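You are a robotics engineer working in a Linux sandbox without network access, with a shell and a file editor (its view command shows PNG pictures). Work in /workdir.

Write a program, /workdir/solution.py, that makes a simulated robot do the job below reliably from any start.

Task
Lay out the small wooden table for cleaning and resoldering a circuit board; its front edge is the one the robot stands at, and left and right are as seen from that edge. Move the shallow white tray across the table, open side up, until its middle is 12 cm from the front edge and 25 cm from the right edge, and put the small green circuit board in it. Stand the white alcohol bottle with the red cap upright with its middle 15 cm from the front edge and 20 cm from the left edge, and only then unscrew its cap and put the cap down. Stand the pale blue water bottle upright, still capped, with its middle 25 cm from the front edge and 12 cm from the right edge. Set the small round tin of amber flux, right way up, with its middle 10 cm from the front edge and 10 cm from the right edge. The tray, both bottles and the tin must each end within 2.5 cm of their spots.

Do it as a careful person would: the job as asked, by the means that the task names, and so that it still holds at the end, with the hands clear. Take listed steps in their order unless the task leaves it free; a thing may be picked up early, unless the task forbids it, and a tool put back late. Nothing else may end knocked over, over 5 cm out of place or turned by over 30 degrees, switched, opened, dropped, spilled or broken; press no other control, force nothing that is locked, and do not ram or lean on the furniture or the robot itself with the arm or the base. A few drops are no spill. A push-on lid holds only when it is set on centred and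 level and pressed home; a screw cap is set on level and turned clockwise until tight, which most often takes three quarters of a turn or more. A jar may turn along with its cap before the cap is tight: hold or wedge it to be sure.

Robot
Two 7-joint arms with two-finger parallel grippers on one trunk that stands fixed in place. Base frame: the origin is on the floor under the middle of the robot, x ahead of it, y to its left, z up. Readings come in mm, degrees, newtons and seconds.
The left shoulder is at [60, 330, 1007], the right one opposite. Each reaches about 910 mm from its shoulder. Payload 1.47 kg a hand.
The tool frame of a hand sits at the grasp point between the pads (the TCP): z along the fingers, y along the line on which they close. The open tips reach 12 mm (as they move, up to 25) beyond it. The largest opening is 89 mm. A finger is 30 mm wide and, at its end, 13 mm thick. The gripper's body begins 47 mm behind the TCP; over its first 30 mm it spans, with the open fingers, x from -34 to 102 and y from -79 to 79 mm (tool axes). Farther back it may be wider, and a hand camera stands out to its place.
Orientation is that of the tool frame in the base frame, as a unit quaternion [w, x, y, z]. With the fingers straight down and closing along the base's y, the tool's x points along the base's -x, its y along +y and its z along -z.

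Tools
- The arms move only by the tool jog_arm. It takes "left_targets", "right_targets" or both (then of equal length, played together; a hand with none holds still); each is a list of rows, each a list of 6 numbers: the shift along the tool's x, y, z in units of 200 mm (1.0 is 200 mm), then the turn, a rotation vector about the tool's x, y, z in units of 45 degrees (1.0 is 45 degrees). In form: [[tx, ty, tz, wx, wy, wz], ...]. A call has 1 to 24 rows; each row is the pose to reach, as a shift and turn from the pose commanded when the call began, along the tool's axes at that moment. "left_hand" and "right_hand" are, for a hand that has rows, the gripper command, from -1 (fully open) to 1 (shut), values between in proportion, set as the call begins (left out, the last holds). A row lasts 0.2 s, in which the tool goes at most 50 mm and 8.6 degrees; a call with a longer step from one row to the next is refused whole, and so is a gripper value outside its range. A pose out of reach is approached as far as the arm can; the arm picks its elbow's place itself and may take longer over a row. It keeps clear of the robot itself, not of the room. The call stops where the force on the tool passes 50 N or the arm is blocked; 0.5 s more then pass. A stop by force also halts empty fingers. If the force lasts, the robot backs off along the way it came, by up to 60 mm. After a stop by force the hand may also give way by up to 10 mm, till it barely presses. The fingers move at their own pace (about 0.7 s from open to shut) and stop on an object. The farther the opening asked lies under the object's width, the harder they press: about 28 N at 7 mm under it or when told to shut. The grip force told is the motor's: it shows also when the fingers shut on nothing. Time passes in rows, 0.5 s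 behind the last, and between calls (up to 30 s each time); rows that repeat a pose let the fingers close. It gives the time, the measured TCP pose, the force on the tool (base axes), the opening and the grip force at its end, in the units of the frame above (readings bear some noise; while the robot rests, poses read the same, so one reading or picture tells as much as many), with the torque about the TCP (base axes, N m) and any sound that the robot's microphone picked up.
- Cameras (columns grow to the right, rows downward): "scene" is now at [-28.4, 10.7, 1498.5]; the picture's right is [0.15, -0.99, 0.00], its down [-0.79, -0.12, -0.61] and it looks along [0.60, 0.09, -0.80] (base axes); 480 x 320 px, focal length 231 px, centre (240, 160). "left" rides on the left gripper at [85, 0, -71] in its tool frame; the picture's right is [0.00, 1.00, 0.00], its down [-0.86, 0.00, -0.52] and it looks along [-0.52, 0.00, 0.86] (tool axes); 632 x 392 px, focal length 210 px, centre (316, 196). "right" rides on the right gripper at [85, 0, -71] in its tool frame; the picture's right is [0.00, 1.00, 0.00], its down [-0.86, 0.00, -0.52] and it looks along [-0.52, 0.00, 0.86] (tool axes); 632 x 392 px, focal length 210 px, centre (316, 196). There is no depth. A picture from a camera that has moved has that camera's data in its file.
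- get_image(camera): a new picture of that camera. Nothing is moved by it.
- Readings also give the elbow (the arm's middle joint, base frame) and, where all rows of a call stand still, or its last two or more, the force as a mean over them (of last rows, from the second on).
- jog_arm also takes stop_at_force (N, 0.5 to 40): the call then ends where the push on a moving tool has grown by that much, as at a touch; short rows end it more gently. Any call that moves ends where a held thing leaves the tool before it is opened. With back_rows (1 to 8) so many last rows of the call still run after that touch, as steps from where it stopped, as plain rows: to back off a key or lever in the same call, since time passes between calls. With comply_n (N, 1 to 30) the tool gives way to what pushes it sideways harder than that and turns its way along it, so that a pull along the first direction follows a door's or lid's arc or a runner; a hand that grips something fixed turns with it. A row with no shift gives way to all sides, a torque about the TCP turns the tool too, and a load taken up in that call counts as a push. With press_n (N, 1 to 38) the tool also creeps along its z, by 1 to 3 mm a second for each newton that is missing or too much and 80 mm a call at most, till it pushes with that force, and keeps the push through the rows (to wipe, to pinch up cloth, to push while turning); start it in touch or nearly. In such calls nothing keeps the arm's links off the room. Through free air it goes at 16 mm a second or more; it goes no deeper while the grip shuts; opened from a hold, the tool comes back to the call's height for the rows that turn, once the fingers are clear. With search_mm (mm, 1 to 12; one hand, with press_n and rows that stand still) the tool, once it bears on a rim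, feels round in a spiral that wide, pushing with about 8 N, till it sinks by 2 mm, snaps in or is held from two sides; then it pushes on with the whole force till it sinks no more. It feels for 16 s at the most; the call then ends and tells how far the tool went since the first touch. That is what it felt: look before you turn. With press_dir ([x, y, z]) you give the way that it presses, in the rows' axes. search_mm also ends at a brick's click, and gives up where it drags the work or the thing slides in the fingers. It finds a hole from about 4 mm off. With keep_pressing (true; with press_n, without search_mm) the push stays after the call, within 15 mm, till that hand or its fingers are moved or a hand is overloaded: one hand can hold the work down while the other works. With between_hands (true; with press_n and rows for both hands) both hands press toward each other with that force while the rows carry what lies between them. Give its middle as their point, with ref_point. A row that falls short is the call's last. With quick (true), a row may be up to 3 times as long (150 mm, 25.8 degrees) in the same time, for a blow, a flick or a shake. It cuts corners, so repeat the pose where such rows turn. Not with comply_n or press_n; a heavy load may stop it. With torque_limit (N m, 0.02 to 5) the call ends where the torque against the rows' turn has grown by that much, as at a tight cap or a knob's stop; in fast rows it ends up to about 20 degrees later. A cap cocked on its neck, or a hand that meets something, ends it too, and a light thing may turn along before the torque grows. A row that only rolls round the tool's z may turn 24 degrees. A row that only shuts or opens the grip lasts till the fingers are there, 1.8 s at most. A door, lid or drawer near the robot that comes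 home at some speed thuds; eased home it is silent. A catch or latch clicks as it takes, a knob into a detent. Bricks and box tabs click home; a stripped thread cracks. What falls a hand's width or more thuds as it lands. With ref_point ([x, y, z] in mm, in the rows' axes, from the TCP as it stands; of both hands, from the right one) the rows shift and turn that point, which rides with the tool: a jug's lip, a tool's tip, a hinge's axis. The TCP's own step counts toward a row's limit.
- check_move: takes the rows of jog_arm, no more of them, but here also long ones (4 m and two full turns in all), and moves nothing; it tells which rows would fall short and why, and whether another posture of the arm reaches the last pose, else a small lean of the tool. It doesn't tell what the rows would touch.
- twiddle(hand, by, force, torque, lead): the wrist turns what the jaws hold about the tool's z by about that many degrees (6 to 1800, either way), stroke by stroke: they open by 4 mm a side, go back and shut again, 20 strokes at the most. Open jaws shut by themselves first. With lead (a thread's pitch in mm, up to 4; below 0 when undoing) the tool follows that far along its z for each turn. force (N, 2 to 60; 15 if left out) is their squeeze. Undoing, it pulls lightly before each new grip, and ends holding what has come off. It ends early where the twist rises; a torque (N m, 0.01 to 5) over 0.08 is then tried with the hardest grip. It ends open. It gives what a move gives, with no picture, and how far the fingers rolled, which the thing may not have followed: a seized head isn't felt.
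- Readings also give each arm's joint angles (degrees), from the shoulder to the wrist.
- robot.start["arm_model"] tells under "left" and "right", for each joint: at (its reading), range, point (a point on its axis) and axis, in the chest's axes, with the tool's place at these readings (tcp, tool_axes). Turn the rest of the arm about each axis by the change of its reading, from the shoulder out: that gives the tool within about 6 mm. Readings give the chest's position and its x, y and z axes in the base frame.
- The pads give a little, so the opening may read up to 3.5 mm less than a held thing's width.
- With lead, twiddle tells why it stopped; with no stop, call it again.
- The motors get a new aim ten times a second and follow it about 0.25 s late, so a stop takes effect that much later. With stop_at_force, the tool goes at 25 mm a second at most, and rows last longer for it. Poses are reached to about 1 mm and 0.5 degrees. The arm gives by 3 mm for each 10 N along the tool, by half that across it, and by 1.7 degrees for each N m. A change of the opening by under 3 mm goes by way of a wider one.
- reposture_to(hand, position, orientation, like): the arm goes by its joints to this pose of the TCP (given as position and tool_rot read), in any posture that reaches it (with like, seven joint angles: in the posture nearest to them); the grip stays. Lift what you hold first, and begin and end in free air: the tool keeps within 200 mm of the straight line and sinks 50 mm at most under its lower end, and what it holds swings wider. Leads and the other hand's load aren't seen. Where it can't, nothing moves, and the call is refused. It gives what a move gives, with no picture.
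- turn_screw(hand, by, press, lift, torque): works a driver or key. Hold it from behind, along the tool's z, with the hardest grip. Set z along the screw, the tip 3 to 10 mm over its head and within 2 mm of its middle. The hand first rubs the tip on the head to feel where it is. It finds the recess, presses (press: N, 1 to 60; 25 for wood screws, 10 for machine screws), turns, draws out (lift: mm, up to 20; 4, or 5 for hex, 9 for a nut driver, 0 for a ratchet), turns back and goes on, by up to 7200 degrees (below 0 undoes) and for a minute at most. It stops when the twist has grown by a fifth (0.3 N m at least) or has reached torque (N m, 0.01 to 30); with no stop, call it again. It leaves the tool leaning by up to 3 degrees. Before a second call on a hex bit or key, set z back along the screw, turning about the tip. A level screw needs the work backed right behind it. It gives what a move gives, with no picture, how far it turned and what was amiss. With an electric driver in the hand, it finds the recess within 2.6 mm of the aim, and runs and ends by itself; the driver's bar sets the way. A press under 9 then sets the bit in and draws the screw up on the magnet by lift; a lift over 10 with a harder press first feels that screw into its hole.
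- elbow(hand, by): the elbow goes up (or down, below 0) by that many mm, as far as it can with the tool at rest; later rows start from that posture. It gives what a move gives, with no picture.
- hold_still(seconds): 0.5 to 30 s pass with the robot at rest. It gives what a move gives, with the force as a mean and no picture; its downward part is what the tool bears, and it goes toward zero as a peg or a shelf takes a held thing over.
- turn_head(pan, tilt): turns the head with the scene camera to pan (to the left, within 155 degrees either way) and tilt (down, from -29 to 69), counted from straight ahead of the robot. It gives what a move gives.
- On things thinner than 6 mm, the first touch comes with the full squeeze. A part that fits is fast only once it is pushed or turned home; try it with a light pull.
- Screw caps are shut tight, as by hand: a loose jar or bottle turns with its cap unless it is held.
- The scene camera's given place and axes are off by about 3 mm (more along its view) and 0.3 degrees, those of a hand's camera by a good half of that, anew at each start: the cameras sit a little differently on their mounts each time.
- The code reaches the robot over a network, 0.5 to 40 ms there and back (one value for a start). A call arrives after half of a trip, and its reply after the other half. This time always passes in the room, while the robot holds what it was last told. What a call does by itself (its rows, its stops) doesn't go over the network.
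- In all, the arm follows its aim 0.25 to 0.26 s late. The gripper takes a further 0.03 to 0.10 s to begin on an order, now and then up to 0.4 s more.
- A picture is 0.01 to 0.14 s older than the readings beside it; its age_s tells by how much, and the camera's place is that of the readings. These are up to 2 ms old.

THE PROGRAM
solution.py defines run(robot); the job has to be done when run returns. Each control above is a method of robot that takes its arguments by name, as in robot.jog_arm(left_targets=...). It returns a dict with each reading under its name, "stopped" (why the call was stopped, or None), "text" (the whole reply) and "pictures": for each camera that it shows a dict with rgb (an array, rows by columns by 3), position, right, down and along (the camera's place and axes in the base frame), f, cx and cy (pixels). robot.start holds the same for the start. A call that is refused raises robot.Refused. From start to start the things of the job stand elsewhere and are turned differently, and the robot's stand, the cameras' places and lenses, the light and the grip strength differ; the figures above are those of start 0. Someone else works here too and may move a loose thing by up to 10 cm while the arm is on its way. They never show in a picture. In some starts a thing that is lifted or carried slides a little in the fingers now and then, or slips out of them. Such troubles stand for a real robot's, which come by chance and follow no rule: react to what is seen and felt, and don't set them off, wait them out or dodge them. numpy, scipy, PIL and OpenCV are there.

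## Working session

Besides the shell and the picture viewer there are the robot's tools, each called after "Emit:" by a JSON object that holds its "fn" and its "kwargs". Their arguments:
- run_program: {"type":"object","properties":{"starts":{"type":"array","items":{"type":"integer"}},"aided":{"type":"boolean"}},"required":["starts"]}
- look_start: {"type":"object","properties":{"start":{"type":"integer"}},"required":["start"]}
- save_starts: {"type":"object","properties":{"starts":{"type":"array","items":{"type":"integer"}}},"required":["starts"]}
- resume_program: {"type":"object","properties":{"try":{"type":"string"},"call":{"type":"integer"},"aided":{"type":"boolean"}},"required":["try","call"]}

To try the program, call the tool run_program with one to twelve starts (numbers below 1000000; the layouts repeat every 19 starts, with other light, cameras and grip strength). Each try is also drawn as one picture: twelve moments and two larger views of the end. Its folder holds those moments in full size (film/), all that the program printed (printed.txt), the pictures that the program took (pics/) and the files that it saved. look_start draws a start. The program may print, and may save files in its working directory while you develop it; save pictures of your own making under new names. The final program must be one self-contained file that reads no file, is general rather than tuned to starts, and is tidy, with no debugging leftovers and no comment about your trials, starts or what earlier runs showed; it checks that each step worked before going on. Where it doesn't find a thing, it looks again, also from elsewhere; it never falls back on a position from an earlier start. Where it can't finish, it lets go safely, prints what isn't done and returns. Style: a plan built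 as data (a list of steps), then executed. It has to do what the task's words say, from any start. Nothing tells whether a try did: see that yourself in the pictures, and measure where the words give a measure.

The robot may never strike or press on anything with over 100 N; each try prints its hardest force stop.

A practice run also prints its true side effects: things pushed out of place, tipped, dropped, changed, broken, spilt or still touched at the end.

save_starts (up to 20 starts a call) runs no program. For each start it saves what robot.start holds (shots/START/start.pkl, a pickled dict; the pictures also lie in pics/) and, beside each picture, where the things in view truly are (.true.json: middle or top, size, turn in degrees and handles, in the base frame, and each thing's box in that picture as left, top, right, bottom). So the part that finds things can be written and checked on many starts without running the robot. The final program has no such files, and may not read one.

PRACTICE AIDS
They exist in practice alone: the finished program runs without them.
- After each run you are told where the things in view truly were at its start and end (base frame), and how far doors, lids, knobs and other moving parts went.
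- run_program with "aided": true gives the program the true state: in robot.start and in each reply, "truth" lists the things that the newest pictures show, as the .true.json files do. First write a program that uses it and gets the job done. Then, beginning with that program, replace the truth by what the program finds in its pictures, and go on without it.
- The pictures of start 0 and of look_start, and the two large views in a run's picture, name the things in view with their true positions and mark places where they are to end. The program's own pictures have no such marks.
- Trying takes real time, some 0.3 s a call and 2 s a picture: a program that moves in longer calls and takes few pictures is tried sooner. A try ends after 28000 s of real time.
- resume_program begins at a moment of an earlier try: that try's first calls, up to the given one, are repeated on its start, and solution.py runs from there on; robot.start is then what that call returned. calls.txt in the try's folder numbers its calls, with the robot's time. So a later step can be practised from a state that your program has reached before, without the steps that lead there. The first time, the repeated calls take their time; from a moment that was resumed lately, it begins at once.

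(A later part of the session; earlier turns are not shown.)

```bash
cd /workdir && ls -la . dev dev/parts runs && wc -l dev/parts/* dev/*.py && cat dev/parts/p1_geometry.py dev/parts/p2_arm.py
```

```text
.:
total 40
drwxr-xr-x  8 agent agent 4096 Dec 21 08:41 .
drwxr-xr-x 22 root  root  4096 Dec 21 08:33 ..
drwxr-xr-x  3 agent agent 4096 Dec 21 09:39 dev
drwxr-xr-x  2 agent agent 4096 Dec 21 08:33 pics
drwxr-xr-x 12 agent agent 4096 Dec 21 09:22 runs
drwxr-xr-x 22 agent agent 4096 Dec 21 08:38 shots
-rw-r--r--  1 agent agent 5126 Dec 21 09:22 solution.py
drwxr-xr-x  3 agent agent 4096 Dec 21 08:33 start0
drwxr-xr-x  2 agent agent 4096 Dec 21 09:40 view

dev:
total 76
drwxr-xr-x 3 agent agent 4096 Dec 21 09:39 .
drwxr-xr-x 8 agent agent 4096 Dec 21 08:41 ..
-rw-r--r-- 1 agent agent  290 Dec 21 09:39 build.py
-rw-r--r-- 1 agent agent 2467 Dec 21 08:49 explore_hold.py
-rw-r--r-- 1 agent agent 1183 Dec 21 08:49 geo1.py
-rw-r--r-- 1 agent agent 2705 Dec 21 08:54 head.py
-rw-r--r-- 1 agent agent 1983 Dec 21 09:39 hook_oracle.py
-rw-r--r-- 1 agent agent 2191 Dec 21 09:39 hook_trace.py
-rw-r--r-- 1 agent agent 2683 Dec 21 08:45 kin0.py
-rw-r--r-- 1 agent agent 1889 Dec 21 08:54 mini.py
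-rw-r--r-- 1 agent agent 4478 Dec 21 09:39 mock.py
-rw-r--r-- 1 agent agent  584 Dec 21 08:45 mont.py
drwxr-xr-x 2 agent agent 4096 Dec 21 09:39 parts
-rw-r--r-- 1 agent agent 1112 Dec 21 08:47 rect.py
-rw-r--r-- 1 agent agent  406 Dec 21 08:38 sheet.py
-rw-r--r-- 1 agent agent 1071 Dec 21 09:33 t_kin.py
-rw-r--r-- 1 agent agent 1065 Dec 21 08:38 tab.py
-rw-r--r-- 1 agent agent  884 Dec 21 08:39 zoom.py

dev/parts:
total 72
drwxr-xr-x 2 agent agent  4096 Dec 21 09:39 .
drwxr-xr-x 3 agent agent  4096 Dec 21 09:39 ..
-rw-r--r-- 1 agent agent  5581 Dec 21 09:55 p1_geometry.py
-rw-r--r-- 1 agent agent  6615 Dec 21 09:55 p2_arm.py
-rw-r--r-- 1 agent agent  6307 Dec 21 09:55 p3_things.py
-rw-r--r-- 1 agent agent     0 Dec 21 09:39 p4_vision.py
-rw-r--r-- 1 agent agent 16880 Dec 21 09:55 p5_plan.py
-rw-r--r-- 1 agent agent 19705 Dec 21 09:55 p6_job.py

runs:
total 48
drwxr-xr-x 12 agent agent 4096 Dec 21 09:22 .
drwxr-xr-x  8 agent agent 4096 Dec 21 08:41 ..
drwxr-xr-x  4 agent agent 4096 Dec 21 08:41 002_start0
drwxr-xr-x  4 agent agent 4096 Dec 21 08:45 003_start0
drwxr-xr-x  4 agent agent 4096 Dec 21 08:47 004_start0
drwxr-xr-x  4 agent agent 4096 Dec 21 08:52 005_start0
drwxr-xr-x  4 agent agent 4096 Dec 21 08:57 006_start0
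drwxr-xr-x  4 agent agent 4096 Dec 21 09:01 007_start0
drwxr-xr-x  4 agent agent 4096 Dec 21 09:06 008_start0
drwxr-xr-x  4 agent agent 4096 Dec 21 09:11 009_start0
drwxr-xr-x  4 agent agent 4096 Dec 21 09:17 010_start0
drwxr-xr-x  4 agent agent 4096 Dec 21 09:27 011_start0
  155 dev/parts/p1_geometry.py
  125 dev/parts/p2_arm.py
  155 dev/parts/p3_things.py
    0 dev/parts/p4_vision.py
  292 dev/parts/p5_plan.py
  459 dev/parts/p6_job.py
    6 dev/build.py
   46 dev/explore_hold.py
   26 dev/geo1.py
   47 dev/head.py
   36 dev/hook_oracle.py
   45 dev/hook_trace.py
   38 dev/kin0.py
   33 dev/mini.py
   78 dev/mock.py
   10 dev/mont.py
   14 dev/rect.py
    9 dev/sheet.py
   18 dev/t_kin.py
   20 dev/tab.py
   19 dev/zoom.py
 1631 total
"""Lay out a small table for cleaning and resoldering a circuit board.

All places are in the robot's base frame, in mm and degrees. A hand's pose is the array
(x, y, z, azimuth, lean): the camera side of the hand faces the azimuth, the fingers lean
that way from straight down, and they close along a level line.
"""
from dataclasses import dataclass, replace
from itertools import islice, product

import cv2
import numpy as np
from scipy.ndimage import gaussian_filter1d
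from scipy.sparse import csr_matrix
from scipy.sparse.csgraph import dijkstra
from scipy.spatial.transform import Rotation

SIDES = ("left", "right")
OTHER = {"left": "right", "right": "left"}
UP = np.array([0.0, 0.0, 1.0])
TABLE_SIZE = np.array([640.0, 560.0])
TOP = 760.0
FULL_OPENING = 88.9


# ---------------------------------------------------------------- geometry

def wrap(angle, period=360):
    return (angle + period / 2) % period - period / 2


def heading(angle):
    """The level unit vector, or vectors, at this azimuth."""
    a = np.radians(angle)
    return np.stack([np.cos(a), np.sin(a), np.zeros_like(a)], -1)


def bearing(vector):
    return np.degrees(np.arctan2(vector[..., 1], vector[..., 0]))


def turned(xy, angle):
    c, s = np.cos(np.radians(angle)), np.sin(np.radians(angle))
    return np.stack([c * xy[..., 0] - s * xy[..., 1], s * xy[..., 0] + c * xy[..., 1]], -1)


def distance(a, b):
    return float(np.hypot(a[0] - b[0], a[1] - b[1]))


def tool_axes(pose):
    """The tool's x, y and z axes as columns, for one pose or many."""
    out, lean = heading(pose[..., 3]), np.radians(pose[..., 4])[..., None]
    x = out * np.cos(lean) + UP * np.sin(lean)
    z = out * np.sin(lean) - UP * np.cos(lean)
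    return np.stack([x, heading(pose[..., 3] - 90), z], -1)


def shifted(pose, by):
    return pose + np.array([*by, 0, 0, 0][:5])


def raised(pose, by):
    return shifted(pose, by * UP)


def backed_off(pose, by):
    return shifted(pose, -by * tool_axes(pose)[:, 2])


def facing(pose, azimuth):
    """The same pose, its azimuth counted within half a turn of the one given."""
    return np.array([*pose[:3], azimuth + wrap(pose[3] - azimuth), pose[4]])


def subdivide(corners, step=20.0, turn=6.0):
    """Poses in small steps along the line through the corners, without the first one."""
    poses = []
    for a, b in zip(corners, corners[1:]):
        count = max(np.linalg.norm((b - a)[:3]) / step, np.linalg.norm((b - a)[3:]) / turn, 1)
        poses.extend(np.linspace(a, b, int(np.ceil(count)) + 1)[1:])
    return np.array(poses)


def resample(corners, step, turn):
    """Poses evenly spaced along a line of many corners, without the first one."""
    gaps = np.diff(corners, axis=0)
    lengths = np.maximum(np.linalg.norm(gaps[:, :3], axis=1) / step, np.linalg.norm(gaps[:, 3:], axis=1) / turn)
    marks = np.cumsum([0, *lengths])
    even = np.linspace(0, marks[-1], int(marks[-1]) + 2)[1:]
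    return np.stack([np.interp(even, marks, column) for column in np.transpose(corners)], -1)


def prism(xy, top, half=(0, 0), radius=0, yaw=0):
    """An upright block with rounded corners that reaches down to the floor."""
    return (xy[0], xy[1], yaw, half[0], half[1], radius, top)


def clearance(balls, prisms):
    """The least gap between the balls (..., n, 4) and the prisms."""
    x, y, z, size = np.ascontiguousarray(np.moveaxis(balls, -1, 0), np.float32)
    least = np.full_like(x, 999)
    for at_x, at_y, yaw, half_x, half_y, radius, top in np.array(prisms, np.float32):
        a, b, over = x - at_x, y - at_y, z - top
        if half_x or half_y:
            c, s = np.cos(np.radians(yaw)), np.sin(np.radians(yaw))
            side = corner_gap(np.abs(c * a + s * b) - half_x, np.abs(c * b - s * a) - half_y)
        else:
            side = np.sqrt(a * a + b * b)
        np.minimum(least, corner_gap(side - radius, over), out=least)
    return (least - size).min(-1)


def corner_gap(a, b):
    """The signed distance from a right-angled corner, given those from its two faces."""
    return np.sqrt(np.maximum(a, 0) ** 2 + np.maximum(b, 0) ** 2) + np.minimum(np.maximum(a, b), 0)


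def gap_between(balls, others):
    """The least gap between the balls (..., n, 4) and the other balls (m, 4)."""
    a, b = balls[..., :3], others[:, :3]
    squares = (a ** 2).sum(-1)[..., None] + (b ** 2).sum(-1) - 2 * a @ b.T
    return (np.sqrt(np.maximum(squares, 0)) - balls[..., 3:] - others[:, 3]).min((-1, -2))


@dataclass(frozen=True)
class Table:
    """The table top. Its own axes run from the front left corner to the right and to the back."""
    middle: np.ndarray
    yaw: float

    def to_base(self, uv):
        return self.middle + turned(np.asarray(uv, float) - TABLE_SIZE / 2, self.yaw)

    def to_own(self, xy):
        return turned(xy - self.middle, -self.yaw) + TABLE_SIZE / 2

    def inset(self, xy):
        """How far inside the nearest edge a place lies."""
        uv = self.to_own(xy)
        return np.minimum(uv, TABLE_SIZE - uv).min(-1)

    def grid(self, step, inset=0):
        u, v = (np.arange(inset, size - inset + 1, step) for size in TABLE_SIZE)
        return self.to_base(np.stack(np.meshgrid(u, v), -1))

    def block(self, top):
        return prism(self.middle, top, TABLE_SIZE / 2, yaw=self.yaw)

    def walls(self):
        """The walls that stand just behind the table and to its right."""
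        width, depth = TABLE_SIZE
        return [prism(self.to_base(uv), 3000, half, yaw=self.yaw)
                for uv, half in (((0, depth + 105), (2000, 100)), ((width + 115, 0), (100, 2000)))]


# ---------------------------------------------------------------- the robot's body

FINGER_BALLS = 18
ROBOT_TRUNK = [prism((12, 0), 750, (150, 462)), prism((-105, 0), 1600, radius=50),
               prism((60, 330), 1075, radius=90), prism((60, -330), 1075, radius=90)]


def tip_reach(opening):
    """How far the fingertips reach beyond the TCP."""
    return np.sqrt(55 ** 2 - (opening / 2 - 9) ** 2) - 29.7


def hand_balls(opening):
    """Balls (x, y, z, radius) that fill the hand, in its own frame, the fingers first."""
    tip, half = tip_reach(opening), opening / 2
    balls = [(x, s * (half + 6.5), tip - back, 6.5) for s in (-1, 1) for x in (-9, 0, 9) for back in (6.5, 19, 31)]
    for s in (-1, 1):
        balls += [(0, s * (half + 11), tip - 44, 14), (0, s * (half + 24), tip - 58, 12), (0, s * 72, -62, 17),
                  (3, s * 22, -95, 36), (0, s * 14, -135, 41)]
        balls += [(x, s * y, -62, 16) for x in (-6, 18) for y in (13, 38)]
    balls += [(-44, 0, -105, 25), (91, 0, -84, 23), (62, 0, -104, 12), (0, 0, -175, 46), (0, 0, -220, 42),
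              (0, 0, -265, 42)]
    return np.array(balls, float)


def placed(balls, position, axes):
    """Balls of the tool frame in the base frame, for one pose of the tool or many."""
    middles = position[..., None, :] + balls[:, :3] @ np.swapaxes(axes, -1, -2)
    return np.concatenate([middles, np.broadcast_to(balls[:, 3:], middles.shape[:-1] + (1,))], -1)


def hand_at(poses, opening):
    return placed(hand_balls(opening), poses[..., :3], tool_axes(poses))


class Arm:
    """The kinematics of one arm, to foresee where its links go."""

    def __init__(self, start, side):
        model = start["arm_model"][side]
        chest, chest_axes = np.array(start["chest position"]), np.array(start["chest axes"])
        self.zero, self.range = np.array(model["at"]), np.array(model["range"])
        self.points = chest + np.array(model["point"]) @ chest_axes
        self.axes = np.array(model["axis"]) @ chest_axes
        self.axes /= np.linalg.norm(self.axes, axis=1, keepdims=True)
        self.tcp = chest + np.array(model["tcp"]) @ chest_axes
        self.tool = Rotation.from_matrix((np.array(model["tool_axes"]) @ chest_axes).T).as_matrix()
        self.crosses = np.cross(np.eye(3), self.axes[:, None, :])
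        self.shoulder = self.points[1]

    def forward(self, joints):
        """The TCP, the tool's axes, and a point and the axis of each joint."""
        angles = np.radians(joints - self.zero)[:, None, None]
        spins = np.eye(3) + np.sin(angles) * self.crosses + (1 - np.cos(angles)) * (self.crosses @ self.crosses)
        turn, shift, points, axes = np.eye(3), np.zeros(3), np.empty((7, 3)), np.empty((7, 3))
        for i in range(7):
            points[i], axes[i] = turn @ self.points[i] + shift, turn @ self.axes[i]
            turn = turn @ spins[i]
            shift = points[i] - turn @ self.points[i]
        return turn @ self.tcp + shift, turn @ self.tool, points, axes

    def solve(self, joints, position, axes, rounds):
        """The joints that reach a pose by the least motion, as in the robot's jog, or None."""
        for _ in range(rounds):
            tcp, tool, points, hinges = self.forward(joints)
            error = np.concatenate([(position - tcp) / 1000, cv2.Rodrigues(axes @ tool.T)[0].ravel()])
            if np.abs(error).max() < 5e-4:
                free = np.minimum(joints - self.range[:, 0], self.range[:, 1] - joints).min()
                return joints if free > 12 and joints[3] > 34 else None
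            jacobian = np.hstack([np.cross(hinges, tcp - points) / 1000, hinges])
            step = np.degrees(jacobian @ np.linalg.solve(jacobian.T @ jacobian + 1e-5 * np.eye(6), error))
            joints = joints + step * min(1, 15 / np.abs(step).max())
        return None

    def posture(self, pose, swivel=0):
        """Joints for a pose with the elbow up, or swivelled to one side, or None."""
        axes = tool_axes(pose)
        joints = np.array([0, 10, swivel, 100, 0, 90 - pose[4], 0], float)
        tcp, tool = self.forward(joints)[:2]
        wrist = pose[:3] - 247 * axes[:, 2]
        swing = bearing(wrist - self.shoulder) - bearing(tcp - 247 * tool[:, 2] - self.shoulder)
        joints[0] = wrap(swing) * np.sign(self.axes[0, 2])
        _, tool, _, hinges = self.forward(joints)
        joints[6] = wrap(bearing(tool[:, 1]) - bearing(axes[:, 1])) * np.sign(hinges[6] @ tool[:, 2])
        return self.solve(joints, pose[:3], axes, 40)

    def follow(self, joints, poses):
        """The joints along a jog through the poses, or None if the arm can't go smoothly."""
        path = [joints]
        for position, axes in zip(poses[:, :3], tool_axes(poses)):
            joints = self.solve(path[-1], position, axes, 6)
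            if joints is None or np.abs(joints - path[-1]).max() > 14:
                return None
            path.append(joints)
        return np.array(path[1:])

    def stretch(self, poses):
        """How far the wrist joint is from the shoulder, at the least."""
        along = tool_axes(poses)[..., 2]
        wrist = poses[..., :3] - 247 * along - self.shoulder
        ahead = (wrist * along).sum(-1)
        return np.hypot(ahead, np.linalg.norm(wrist - ahead[..., None] * along, axis=-1) - 76)

    def twist(self, poses):
        """How far the hand is turned from facing away from the shoulder."""
        return wrap(poses[..., 3] - bearing(poses[..., :3] - self.shoulder))

    def strain(self, poses):
        """A cost for poses that are awkward for the arm, infinite for those out of its reach."""
        stretch, twist = self.stretch(poses), np.abs(self.twist(poses))
        cost = 0.1 * twist + 0.4 * np.clip(stretch - 570, 0, None) + 0.3 * np.clip(340 - stretch, 0, None)
        return np.where((twist < 158) & (stretch > 200) & (stretch < 636), cost, np.inf)

    def balls(self, joints, opening):
        """Balls that fill the hand and the arm, those of the upper arm last."""
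        tcp, tool, points, hinges = self.forward(joints)
        wrist, elbow = points[5], points[3]
        fore = hinges[4] * np.sign(hinges[4] @ (elbow - wrist))
        links = [(*(wrist + back * fore + s * hinges[5]), r) for back, r in ((0, 56), (70, 48)) for s in (-25, 25)]
        links += [(*(wrist + back * fore), 56) for back in (130, 190, 250, 310)]
        links += [(*(elbow + s * hinges[3]), 66) for s in (-50, 50)]
        links += [(*(self.shoulder + share * (points[2] - self.shoulder)), 62) for share in (0.8, 0.55)]
        return np.vstack([placed(hand_balls(opening), tcp, tool), links])
```

```bash
cd /workdir && cat dev/parts/p3_things.py dev/parts/p5_plan.py
```

```text
# ---------------------------------------------------------------- the things

@dataclass(frozen=True)
class Place:
    """Where a thing is: its middle, its turn and how high its underside is over the table."""
    xy: np.ndarray
    yaw: float = 0.0
    lift: float = 0.0
    inside: tuple = ()      # the thing that it lies in, if any


@dataclass(frozen=True)
class Grip:
    """The ways in which a thing may be taken."""
    spans: tuple            # (the hand's azimuth against the thing's, the width it closes on, its cost)
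    leans: tuple            # the best first
    floor: float            # the fingertips' height over the thing's underside; at 0 they slide on the table
    inset: float            # how far inside the pads' lowest corner the thing's middle line lies
    slack: float            # how much wider than the thing the fingers open
    squeeze: float = 12     # how much narrower than the thing they are told to close
    lift: float = 24        # how high it is carried
    shifts: tuple = (0,)    # how far off its middle it may be taken


@dataclass(frozen=True)
class Mark:
    """The coloured part by which a thing is found: a rounded block between two heights."""
    colour: str
    half: tuple
    radius: float
    low: float
    high: float


@dataclass(frozen=True)
class Kind:
    half: tuple             # half length and width of the core of its outline
    tiers: tuple            # (radius round that core, top), from the bottom up
    mark: Mark
    grip: Grip

    @property
    def is_round(self):
        return not any(self.half)

    @property
    def is_tall(self):
        return self.tiers[-1][1] > 50

    @property
    def reach(self):
        return np.hypot(*self.half) + self.tiers[0][0]

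    def blocks(self, place):
        """Prisms that cover the thing with a safety margin."""
        side, over = (12, 12) if self.is_tall else (4, 1.5)
        return [prism(place.xy, TOP + place.lift + top + over, self.half, radius + side, place.yaw)
                for radius, top in self.tiers]

    def underside(self, place):
        """Balls of no size that cover the thing's underside."""
        rim = outline(self.half, self.tiers[0][0])[0]
        points = np.vstack([rim[::2], rim[::6] / 2] if self.is_round else [rim * 1.03, rim[::4] / 2])
        return np.array([(*xy, TOP + place.lift, 0) for xy in place.xy + turned(points, place.yaw)])


def outline(half, radius):
    """Points round a circle or a rounded rectangle, and the outward direction at each."""
    if not any(half):
        normals = heading(np.arange(0, 360, 15.0))[:, :2]
        return radius * normals, normals
    normals = np.repeat([[1.0, 0], [0, 1], [-1, 0], [0, -1]], 7, axis=0)
    along = np.tile(np.linspace(-0.88, 0.88, 7), 4)[:, None] * normals[:, ::-1]
    return (normals + along) * half + radius * normals, normals


def all_round(width):
    return tuple((turn, width, 0) for turn in range(0, 360, 15))


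BOTTLE_TIERS = ((35, 130), (30, 145), (18, 175))
BY_THE_CAP = Grip(all_round(35), (0, 15, 30, 45, 60), floor=156, inset=10, slack=32, lift=20)
BY_THE_NECK = replace(BY_THE_CAP, spans=all_round(26), floor=158)
BY_THE_BODY = Grip(all_round(69), (85, 75, 65), floor=62, inset=17, slack=20)
ON_THE_CAP = Grip(all_round(35), (0,), floor=160, inset=0, slack=20)
CAP_IN_HAND = replace(ON_THE_CAP, floor=1)

KINDS = {
    "tray": Kind((52, 34.5), ((3, 16),), Mark("white", (52, 34.5), 3, 0, 16),
                 Grip(((0, 75, 0), (180, 75, 0)), (0, 15, 30, 45, -15, -30), floor=5.5, inset=12, slack=14,
                      shifts=(0, -15, 15, -30, 30))),
    "board": Kind((30, 21), ((0, 3),), Mark("green", (30, 21), 0, 0, 1),
                  Grip(((90, 60, 0), (270, 60, 0), (0, 42, 20), (180, 42, 20)), (15, 25, -15), floor=0, inset=2,
                       slack=11, squeeze=3, lift=30)),
    "tin": Kind((0, 0), ((25, 14),), Mark("amber", (0, 0), 24, 12, 14),
                Grip(all_round(50), (0, 15, 30, 45, -15, -30), floor=2.5, inset=8, slack=22, lift=26)),
    "alcohol bottle": Kind((0, 0), BOTTLE_TIERS, Mark("red", (0, 0), 17.5, 159, 175), BY_THE_CAP),
    "water bottle": Kind((0, 0), BOTTLE_TIERS, Mark("blue", (0, 0), 17.5, 159, 175), BY_THE_CAP),
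    "cap": Kind((0, 0), ((17.5, 16),), Mark("red", (0, 0), 17.5, 0, 16),
                Grip(all_round(35), (0, 15, 30, 45), floor=2.5, inset=8, slack=22)),
}
OPEN_BOTTLE = Kind((0, 0), BOTTLE_TIERS, Mark("white", (0, 0), 33, 100, 130), BY_THE_NECK)
TRAY_FLOOR = 3.0
CEILING = TOP + 187


@dataclass(frozen=True)
class Hold:
    """One way of holding a thing."""
    side: str
    grip: Grip
    turn: float
    width: float
    lean: float
    shift: float

    @property
    def opening(self):
        return min(self.width + self.grip.slack, FULL_OPENING)

    def pose(self, place):
        """The hand's pose when it holds the thing at this place."""
        pose = np.array([*place.xy, TOP + place.lift + self.grip.floor, place.yaw + self.turn, self.lean])
        axes, sign = tool_axes(pose), np.sign(self.lean)
        corner = np.array([-14 * sign, 0, tip_reach(self.width)])
        offset = self.shift * heading(pose[3]) - axes @ (corner + self.grip.inset * np.array([sign, 0, -1]))
        return shifted(pose, [offset[0], offset[1], -axes[2] @ corner])


class Scene:
    """What is known of the table and the things on it."""

    def __init__(self, table):
        self.table = table
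        self.kinds = dict(KINDS)
        self.places = {}
        self.clutter = []

    def blocks(self, *without):
        """Prisms over everything on the table but the things named."""
        return self.clutter + [block for name, place in self.places.items() if name not in without
                               for block in self.kinds[name].blocks(place)]

    def board_in_tray(self):
        if not {"board", "tray"} <= self.places.keys():
            return False
        board, tray = self.places["board"], self.places["tray"]
        corners = board.xy + turned(np.array(list(product((-30, 30), (-21, 21)))), board.yaw)
        return bool((np.abs(turned(corners - tray.xy, -tray.yaw)) < (56, 38.5)).all())

    def riders(self, name):
        """The thing and what goes along with it."""
        return (name, "board") if name == "tray" and self.board_in_tray() else (name,)


# ---------------------------------------------------------------- planning the arms' ways

STANDOFF = 60


@dataclass(frozen=True)
class Approach:
    """A hold, and the pose and posture over the table from which the hand comes down to it."""
    hold: Hold
    hover: np.ndarray
    posture: np.ndarray


class Roadmap:
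    """A grid of places over the table and of azimuths of the hand, with the cheapest way from each to a goal."""
    STEP, TURN, COST_PER_MM = 20, 15, 0.08

    def __init__(self, table, goal, azimuth):
        self.table, self.goal = table, goal
        uv = table.to_own(goal)
        self.lines = [at + self.STEP * np.arange(-((at - 15) // self.STEP), (size - 15 - at) // self.STEP + 1)
                      for at, size in zip(uv, TABLE_SIZE)]
        self.places = table.to_base(np.stack(np.meshgrid(*self.lines, indexing="ij"), -1))
        self.azimuths = azimuth + np.arange(0, 360, self.TURN)
        self.nodes = np.arange(self.places[..., 0].size * len(self.azimuths)).reshape(*self.places.shape[:2], -1)
        self.costs = self.next = None

    def around(self, xy, azimuth):
        """The nodes next to a place and an azimuth, and how far each is from them."""
        gaps = [np.abs(line - at) for line, at in zip(self.lines, self.table.to_own(xy))]
        gaps.append(np.abs(wrap(self.azimuths - azimuth)))
        near = [np.argsort(gap)[:2] for gap in gaps]
        spans = np.meshgrid(*(gap[some] for gap, some in zip(gaps, near)), indexing="ij")
        return self.nodes[np.ix_(*near)].ravel(), np.linalg.norm(spans, axis=0).ravel()

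    def solve(self, tolls, prices):
        """Works the ways out from the extra cost per mm at each node and that of ending at each azimuth."""
        tolls, sink = tolls.ravel(), self.nodes.size
        ends = self.nodes.reshape(-1, len(self.azimuths))[self.around(self.goal, 0)[0][0] // len(self.azimuths)]
        edges = [(np.full_like(ends, sink), ends, 1 + prices / self.COST_PER_MM)]
        padded = np.pad(self.nodes, ((1, 1), (1, 1), (0, 0)), constant_values=-1)
        for move in product((-1, 0, 1), repeat=3):
            there = np.roll(padded, move, (0, 1, 2))[1:-1, 1:-1].ravel()
            here = np.flatnonzero(there >= 0)
            length = np.linalg.norm(np.multiply(move, (self.STEP, self.STEP, self.TURN))) + 0.1
            edges.append((here, there[here], length * (1 + tolls[here] + tolls[there[here]])))
        here, there, cost = map(np.concatenate, zip(*edges))
        usable = np.isfinite(cost)
        graph = csr_matrix((cost[usable], (here[usable], there[usable])), shape=(sink + 1, sink + 1))
        self.costs, self.next = dijkstra(graph, indices=sink, return_predecessors=True)

    def entry(self, xy, azimuth):
        nodes, gaps = self.around(xy, azimuth)
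        costs = self.costs[nodes] + 2 * gaps
        return nodes[costs.argmin()], costs.min()

    def cost(self, xy, azimuth):
        """What the way from here costs over a free straight one."""
        return (self.entry(xy, azimuth)[1] - distance(xy, self.goal)) * self.COST_PER_MM

    def way(self, xy, azimuth):
        """Rows of (x, y, azimuth) along the smoothed way from here to the goal, or None."""
        node, cost = self.entry(xy, azimuth)
        if np.isinf(cost):
            return None
        rows = [(*xy, azimuth)]
        while node != self.nodes.size:
            i, j, k = np.unravel_index(node, self.nodes.shape)
            rows.append((*self.places[i, j], rows[-1][2] + wrap(self.azimuths[k] - rows[-1][2])))
            node = self.next[node]
        rows = np.pad(rows, ((4, 4), (0, 0)), "reflect", reflect_type="odd")
        return gaussian_filter1d(rows, 1.0, axis=0)[4:-4]


class Planner:
    """Finds holds and ways that keep hands, arms and loads off everything else."""

    def __init__(self, arms, scene):
        self.arms, self.scene = arms, scene
        self.failed = []

    def room(self, side, path, opening, blocks, other):
        """For each posture, how much room is to spare; `other` are the balls of the other arm."""
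        table = self.scene.table
        balls = np.array([self.arms[side].balls(joints, opening) for joints in path])
        return np.minimum.reduce([clearance(balls, blocks + table.walls()),
                                  clearance(balls[:, FINGER_BALLS:], [table.block(TOP + 4)]),
                                  clearance(balls[:, :-2], ROBOT_TRUNK),
                                  gap_between(balls, other) - 10])

    def jog(self, side, joints, corners, opening, blocks, other):
        """The posture after a jog through the corners, or None if it can't be done freely."""
        path = self.arms[side].follow(joints, subdivide(corners))
        if path is not None and self.room(side, path, opening, blocks, other).min() > 0:
            return path[-1]
        return None

    def climb(self, side, joints, pose, opening, blocks, other):
        """The corners of a way back from a thing and up over the bottles, and the posture there."""
        back = backed_off(pose, STANDOFF)
        balls = hand_at(back, opening)
        rise = max(CEILING + 22 - (balls[:, 2] - balls[:, 3]).min(), 0)
        inward = heading(bearing(self.arms[side].shoulder - back[:3]))
        for slant in (0, 50, 100, -50):
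            hover = shifted(back, rise * UP + slant * inward)
            posture = self.jog(side, joints, [pose, back, hover], opening, blocks, other)
            if posture is not None:
                return [back, hover], posture
        return None

    def approaches(self, hold, place, blocks, other):
        """The ways down to a hold, with the elbow in one place after another."""
        pose = hold.pose(place)
        for swivel in (0, 50, -50, 100, -100):
            joints = self.arms[hold.side].posture(pose, swivel)
            way = joints is not None and self.climb(hold.side, joints, pose, hold.opening, blocks, other)
            if way:
                yield Approach(hold, way[0][-1], way[1])

    def reach(self, hold, place, joints, pose, blocks, other):
        """The posture at a hold when the hand comes from this pose, or None."""
        target = hold.pose(place)
        corners = [facing(pose, target[3]), backed_off(target, STANDOFF), target]
        return self.jog(hold.side, joints, corners, hold.opening, blocks, other)

    def holds(self, grip, place, blocks, sides=SIDES):
        """The holds for which the hand has room at a place, each with its cost, the cheapest first."""
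        found = []
        for side, lean, shift in product(sides, grip.leans, grip.shifts):
            for turn, width, cost in grip.spans:
                hold = Hold(side, grip, turn, width, lean, shift)
                if grip.floor or self.tips_on_table(hold, place):
                    cost += 0.6 * abs(lean - grip.leans[0]) + 10 * (lean < 0) + 0.6 * abs(shift)
                    found.append((hold, cost + 25 * self.failed.count(hold)))
        costs = self.awkwardness([(hold, place) for hold, _ in found], blocks)
        return sorted(((hold, cost + more) for (hold, cost), more in zip(found, costs) if np.isfinite(more)),
                      key=lambda pair: pair[1])

    def tips_on_table(self, hold, place):
        across = heading(place.yaw + hold.turn + 90)[:2] * (hold.opening / 2 + 2)
        return self.scene.table.inset(np.array([place.xy + across, place.xy - across])).min() > 0

    def awkwardness(self, cases, blocks):
        """A cost for each (hold, place): infinite where the open hand has no room or the arm no reach."""
        costs = np.full(len(cases), np.inf)
        poses = np.array([hold.pose(place) for hold, place in cases])
        for side, opening in {(hold.side, hold.opening) for hold, _ in cases}:
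            some = np.flatnonzero([(hold.side, hold.opening) == (side, opening) for hold, _ in cases])
            spare = clearance(hand_at(poses[some], opening), blocks + self.scene.table.walls())
            costs[some] = np.where(spare > 0, self.arms[side].strain(poses[some]) + 1.5 * np.clip(14 - spare, 0, None),
                                   np.inf)
        return costs

    def roadmap(self, name, hold, goal, without):
        """The cheapest ways from all over the table to the goal, for a thing in this hold."""
        scene, kind = self.scene, self.scene.kinds[name]
        blocks, beside_goal = scene.blocks(*without), scene.blocks(*without, *goal.inside)
        wanted = goal.yaw + 90 - hold.turn if goal.inside else scene.places[name].yaw
        roads = Roadmap(scene.table, goal.xy, wanted + hold.turn)
        ends = [replace(goal, yaw=azimuth - hold.turn) for azimuth in roads.azimuths]
        offsets = np.array([hold.pose(Place(np.zeros(2), end.yaw, hold.grip.lift)) for end in ends])
        soles = np.array([kind.underside(Place(np.zeros(2), end.yaw)) for end in ends])
        poses = np.pad(roads.places, ((0, 0), (0, 0), (0, 3)))[:, :, None] + offsets
        shadows = np.pad(roads.places, ((0, 0), (0, 0), (0, 2)))[:, :, None, None] + soles
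        spare = np.minimum(clearance(hand_at(poses, hold.width)[..., FINGER_BALLS - 6:, :], blocks),
                           clearance(shadows + (0, 0, hold.grip.lift, 0), blocks))
        hazard = np.clip(12 - clearance(shadows, beside_goal), 0, 20)
        hazard += np.clip(kind.reach + 10 - scene.table.inset(roads.places), 0, None)[..., None]
        tolls = (0.05 * hazard * (4 if kind.is_tall else 1) + 0.05 * np.clip(15 - spare, 0, None)
                 + 0.01 * self.arms[hold.side].strain(poses))
        tolls[spare < 0] = np.inf
        askew = np.abs(wrap(roads.azimuths - roads.azimuths[0], 180))
        prices = self.awkwardness([(hold, end) for end in ends], beside_goal)
        prices += np.where(askew > 1, np.inf if goal.inside else 0 if kind.is_round else askew, 0)
        prices[clearance(soles + (*goal.xy, 0, 0), beside_goal) < 0] = np.inf
        roads.solve(tolls, prices)
        return roads

    def carry(self, name, hold, roads, goal, joints, without, other):
        """The poses of a way along the roadmap that the whole arm can go, or None."""
        start = self.scene.places[name]
        blocks, beside_goal = self.scene.blocks(*without), self.scene.blocks(*without, *goal.inside)
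        way = roads.way(start.xy, start.yaw + hold.turn)
        if way is None:
            return None
        poses = [hold.pose(Place(np.array([x, y]), azimuth - hold.turn, hold.grip.lift)) for x, y, azimuth in way]
        end = raised(poses[-1], goal.lift - hold.grip.lift)
        over = self.jog(hold.side, joints, [hold.pose(start), *poses], hold.width, blocks, other)
        down = None if over is None else self.jog(hold.side, over, [poses[-1], end], hold.width, beside_goal, other)
        return poses if down is not None and self.climb(hold.side, down, end, hold.opening, beside_goal, other) else None

    def transfer(self, name, goal, idle, ignoring=(), tries=30):
        """The best approach for taking a thing to a goal, or None; `idle` are the balls of the resting arms."""
        kind, start = self.scene.kinds[name], self.scene.places[name]
        without = self.scene.riders(name) + ignoring
        blocks, maps, best, least = self.scene.blocks(*without), {}, None, np.inf
        for hold, cost in self.holds(kind.grip, start, blocks):
            if cost + 12 > least or not tries:
                break
            family = replace(hold, turn=0)
            if family not in maps:
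                maps[family] = self.roadmap(name, hold, goal, without)
            cost += maps[family].cost(start.xy, start.yaw + hold.turn)
            if cost + 5 >= least:
                continue
            tries, other = tries - 1, idle[OTHER[hold.side]]
            for way in islice(self.approaches(hold, start, blocks, other), 3):
                joints = self.reach(hold, start, way.posture, way.hover, blocks, other)
                if joints is not None and self.carry(name, hold, maps[family], goal, joints, without, other):
                    best, least = way, cost
                    break
        return best

    def unscrewing(self, name, idle, ignoring=()):
        """The approaches of the hand that steadies a bottle and of the one that turns its cap, or None."""
        place, blocks = self.scene.places[name], self.scene.blocks(name, *ignoring)
        for steady, _ in self.holds(BY_THE_BODY, place, blocks)[:40]:
            side = OTHER[steady.side]
            turns = sorted((hold for hold, _ in self.holds(ON_THE_CAP, place, blocks, [side])),
                           key=lambda hold: abs(self.arms[side].twist(hold.pose(place)) + 45))
            if not turns:
                continue
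            sweep = np.array([shifted(turns[0].pose(place), [0, 0, 0, turn]) for turn in range(0, 360, 20)])
            for way in self.approaches(steady, place, blocks, idle[side]):
                joints = self.reach(steady, place, way.posture, way.hover, blocks, idle[side])
                if joints is None:
                    continue
                other = self.arms[steady.side].balls(joints, steady.width)
                if gap_between(hand_at(sweep, turns[0].opening), other).min() < 10:
                    continue
                for hold in turns[:4]:
                    for second in self.approaches(hold, place, blocks, other):
                        return way, second
        return None

    def cap_way(self, hold, joints, pose, spots, other):
        """A spot for the cap just lifted off its bottle and the corners of the way there, or None."""
        blocks = self.scene.blocks("cap")
        inward = -np.sign(self.arms[hold.side].twist(pose))
        for spot, turn in product(islice(spots, 25), (0, 45 * inward, 90 * inward, -45 * inward, 135 * inward)):
            end = replace(hold, turn=pose[3] + turn).pose(spot)
            corners = [pose, raised(end, pose[2] - end[2]), raised(end, hold.grip.lift), end]
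            down = self.jog(hold.side, joints, corners, hold.width, blocks, other)
            if down is not None and self.climb(hold.side, down, end, hold.opening, blocks, other):
                return spot, corners[1:3]
        return None

    def free_spots(self, name, keep_clear):
        """Spots with room for a thing and a hand, the nearest first and none close to another."""
        scene, reach = self.scene, self.scene.kinds[name].reach
        spots = scene.table.grid(20, reach + 45).reshape(-1, 2)
        balls = np.pad(spots, ((0, 0), (0, 2)))[:, None] + (0, 0, TOP, reach)
        room = clearance(balls, scene.blocks(*scene.riders(name)) + keep_clear)
        costs = np.linalg.norm(spots - scene.places[name].xy, axis=1) + 5 * np.clip(65 - room, 0, None)
        chosen = []
        for spot in spots[room > 20][np.argsort(costs[room > 20])]:
            if all(distance(spot, other) > 55 for other in chosen):
                chosen.append(spot)
                yield Place(spot)

    def route(self, side, start, end, opening, other):
        """Postures through which the arm gets from one to another above the bottles, or None."""
        lift = np.array([0, -1, 0, 0, 0, 0, 0])
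        options = [[]] + [[(start + end) / 2 + by * lift] for by in (8, 16, 30)]
        options += [[start + by * lift, end + by * lift] for by in (10, 25)]
        options += [[(start + end) / 2 + 15 * lift + jitter]
                    for jitter in np.random.default_rng(0).normal(0, 25, (60, 7))]
        ceiling = [self.scene.table.block(CEILING)]
        least = min(self.room(side, [start, end], opening, ceiling, other).min() - 2, 0)
        limits = self.arms[side].range
        for stops in ([start, *vias, end] for vias in options):
            if any((via < limits[:, 0] + 5).any() or (via > limits[:, 1] - 5).any() for via in stops[1:-1]):
                continue
            path = np.vstack([np.linspace(a, b, int(np.abs(b - a).max() / 5) + 2) for a, b in zip(stops, stops[1:])])
            if self.room(side, path, opening, ceiling, other).min() > least:
                return stops[1:]
        return None

    def rest_pose(self, side):
        """Beside the table, out of the other arm's way, with the camera on the table."""
        shoulder, outward = self.arms[side].shoulder, 1 if side == "left" else -1
        toward = bearing(self.scene.table.middle - shoulder[:2])
        return np.array([*(shoulder + 330 * heading(toward + 55 * outward))[:2], TOP + 400, toward + 10 * outward, 35])

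    def lookout(self, side, swing=0):
        """High over the table, with the camera looking down on all of it."""
        shoulder = self.arms[side].shoulder
        toward = bearing(self.scene.table.middle - shoulder[:2]) + swing
        radius = np.clip(distance(self.scene.table.middle, shoulder) - 70, 400, 600)
        return np.array([*(shoulder + radius * heading(toward))[:2], TOP + 380, toward, 35])
```

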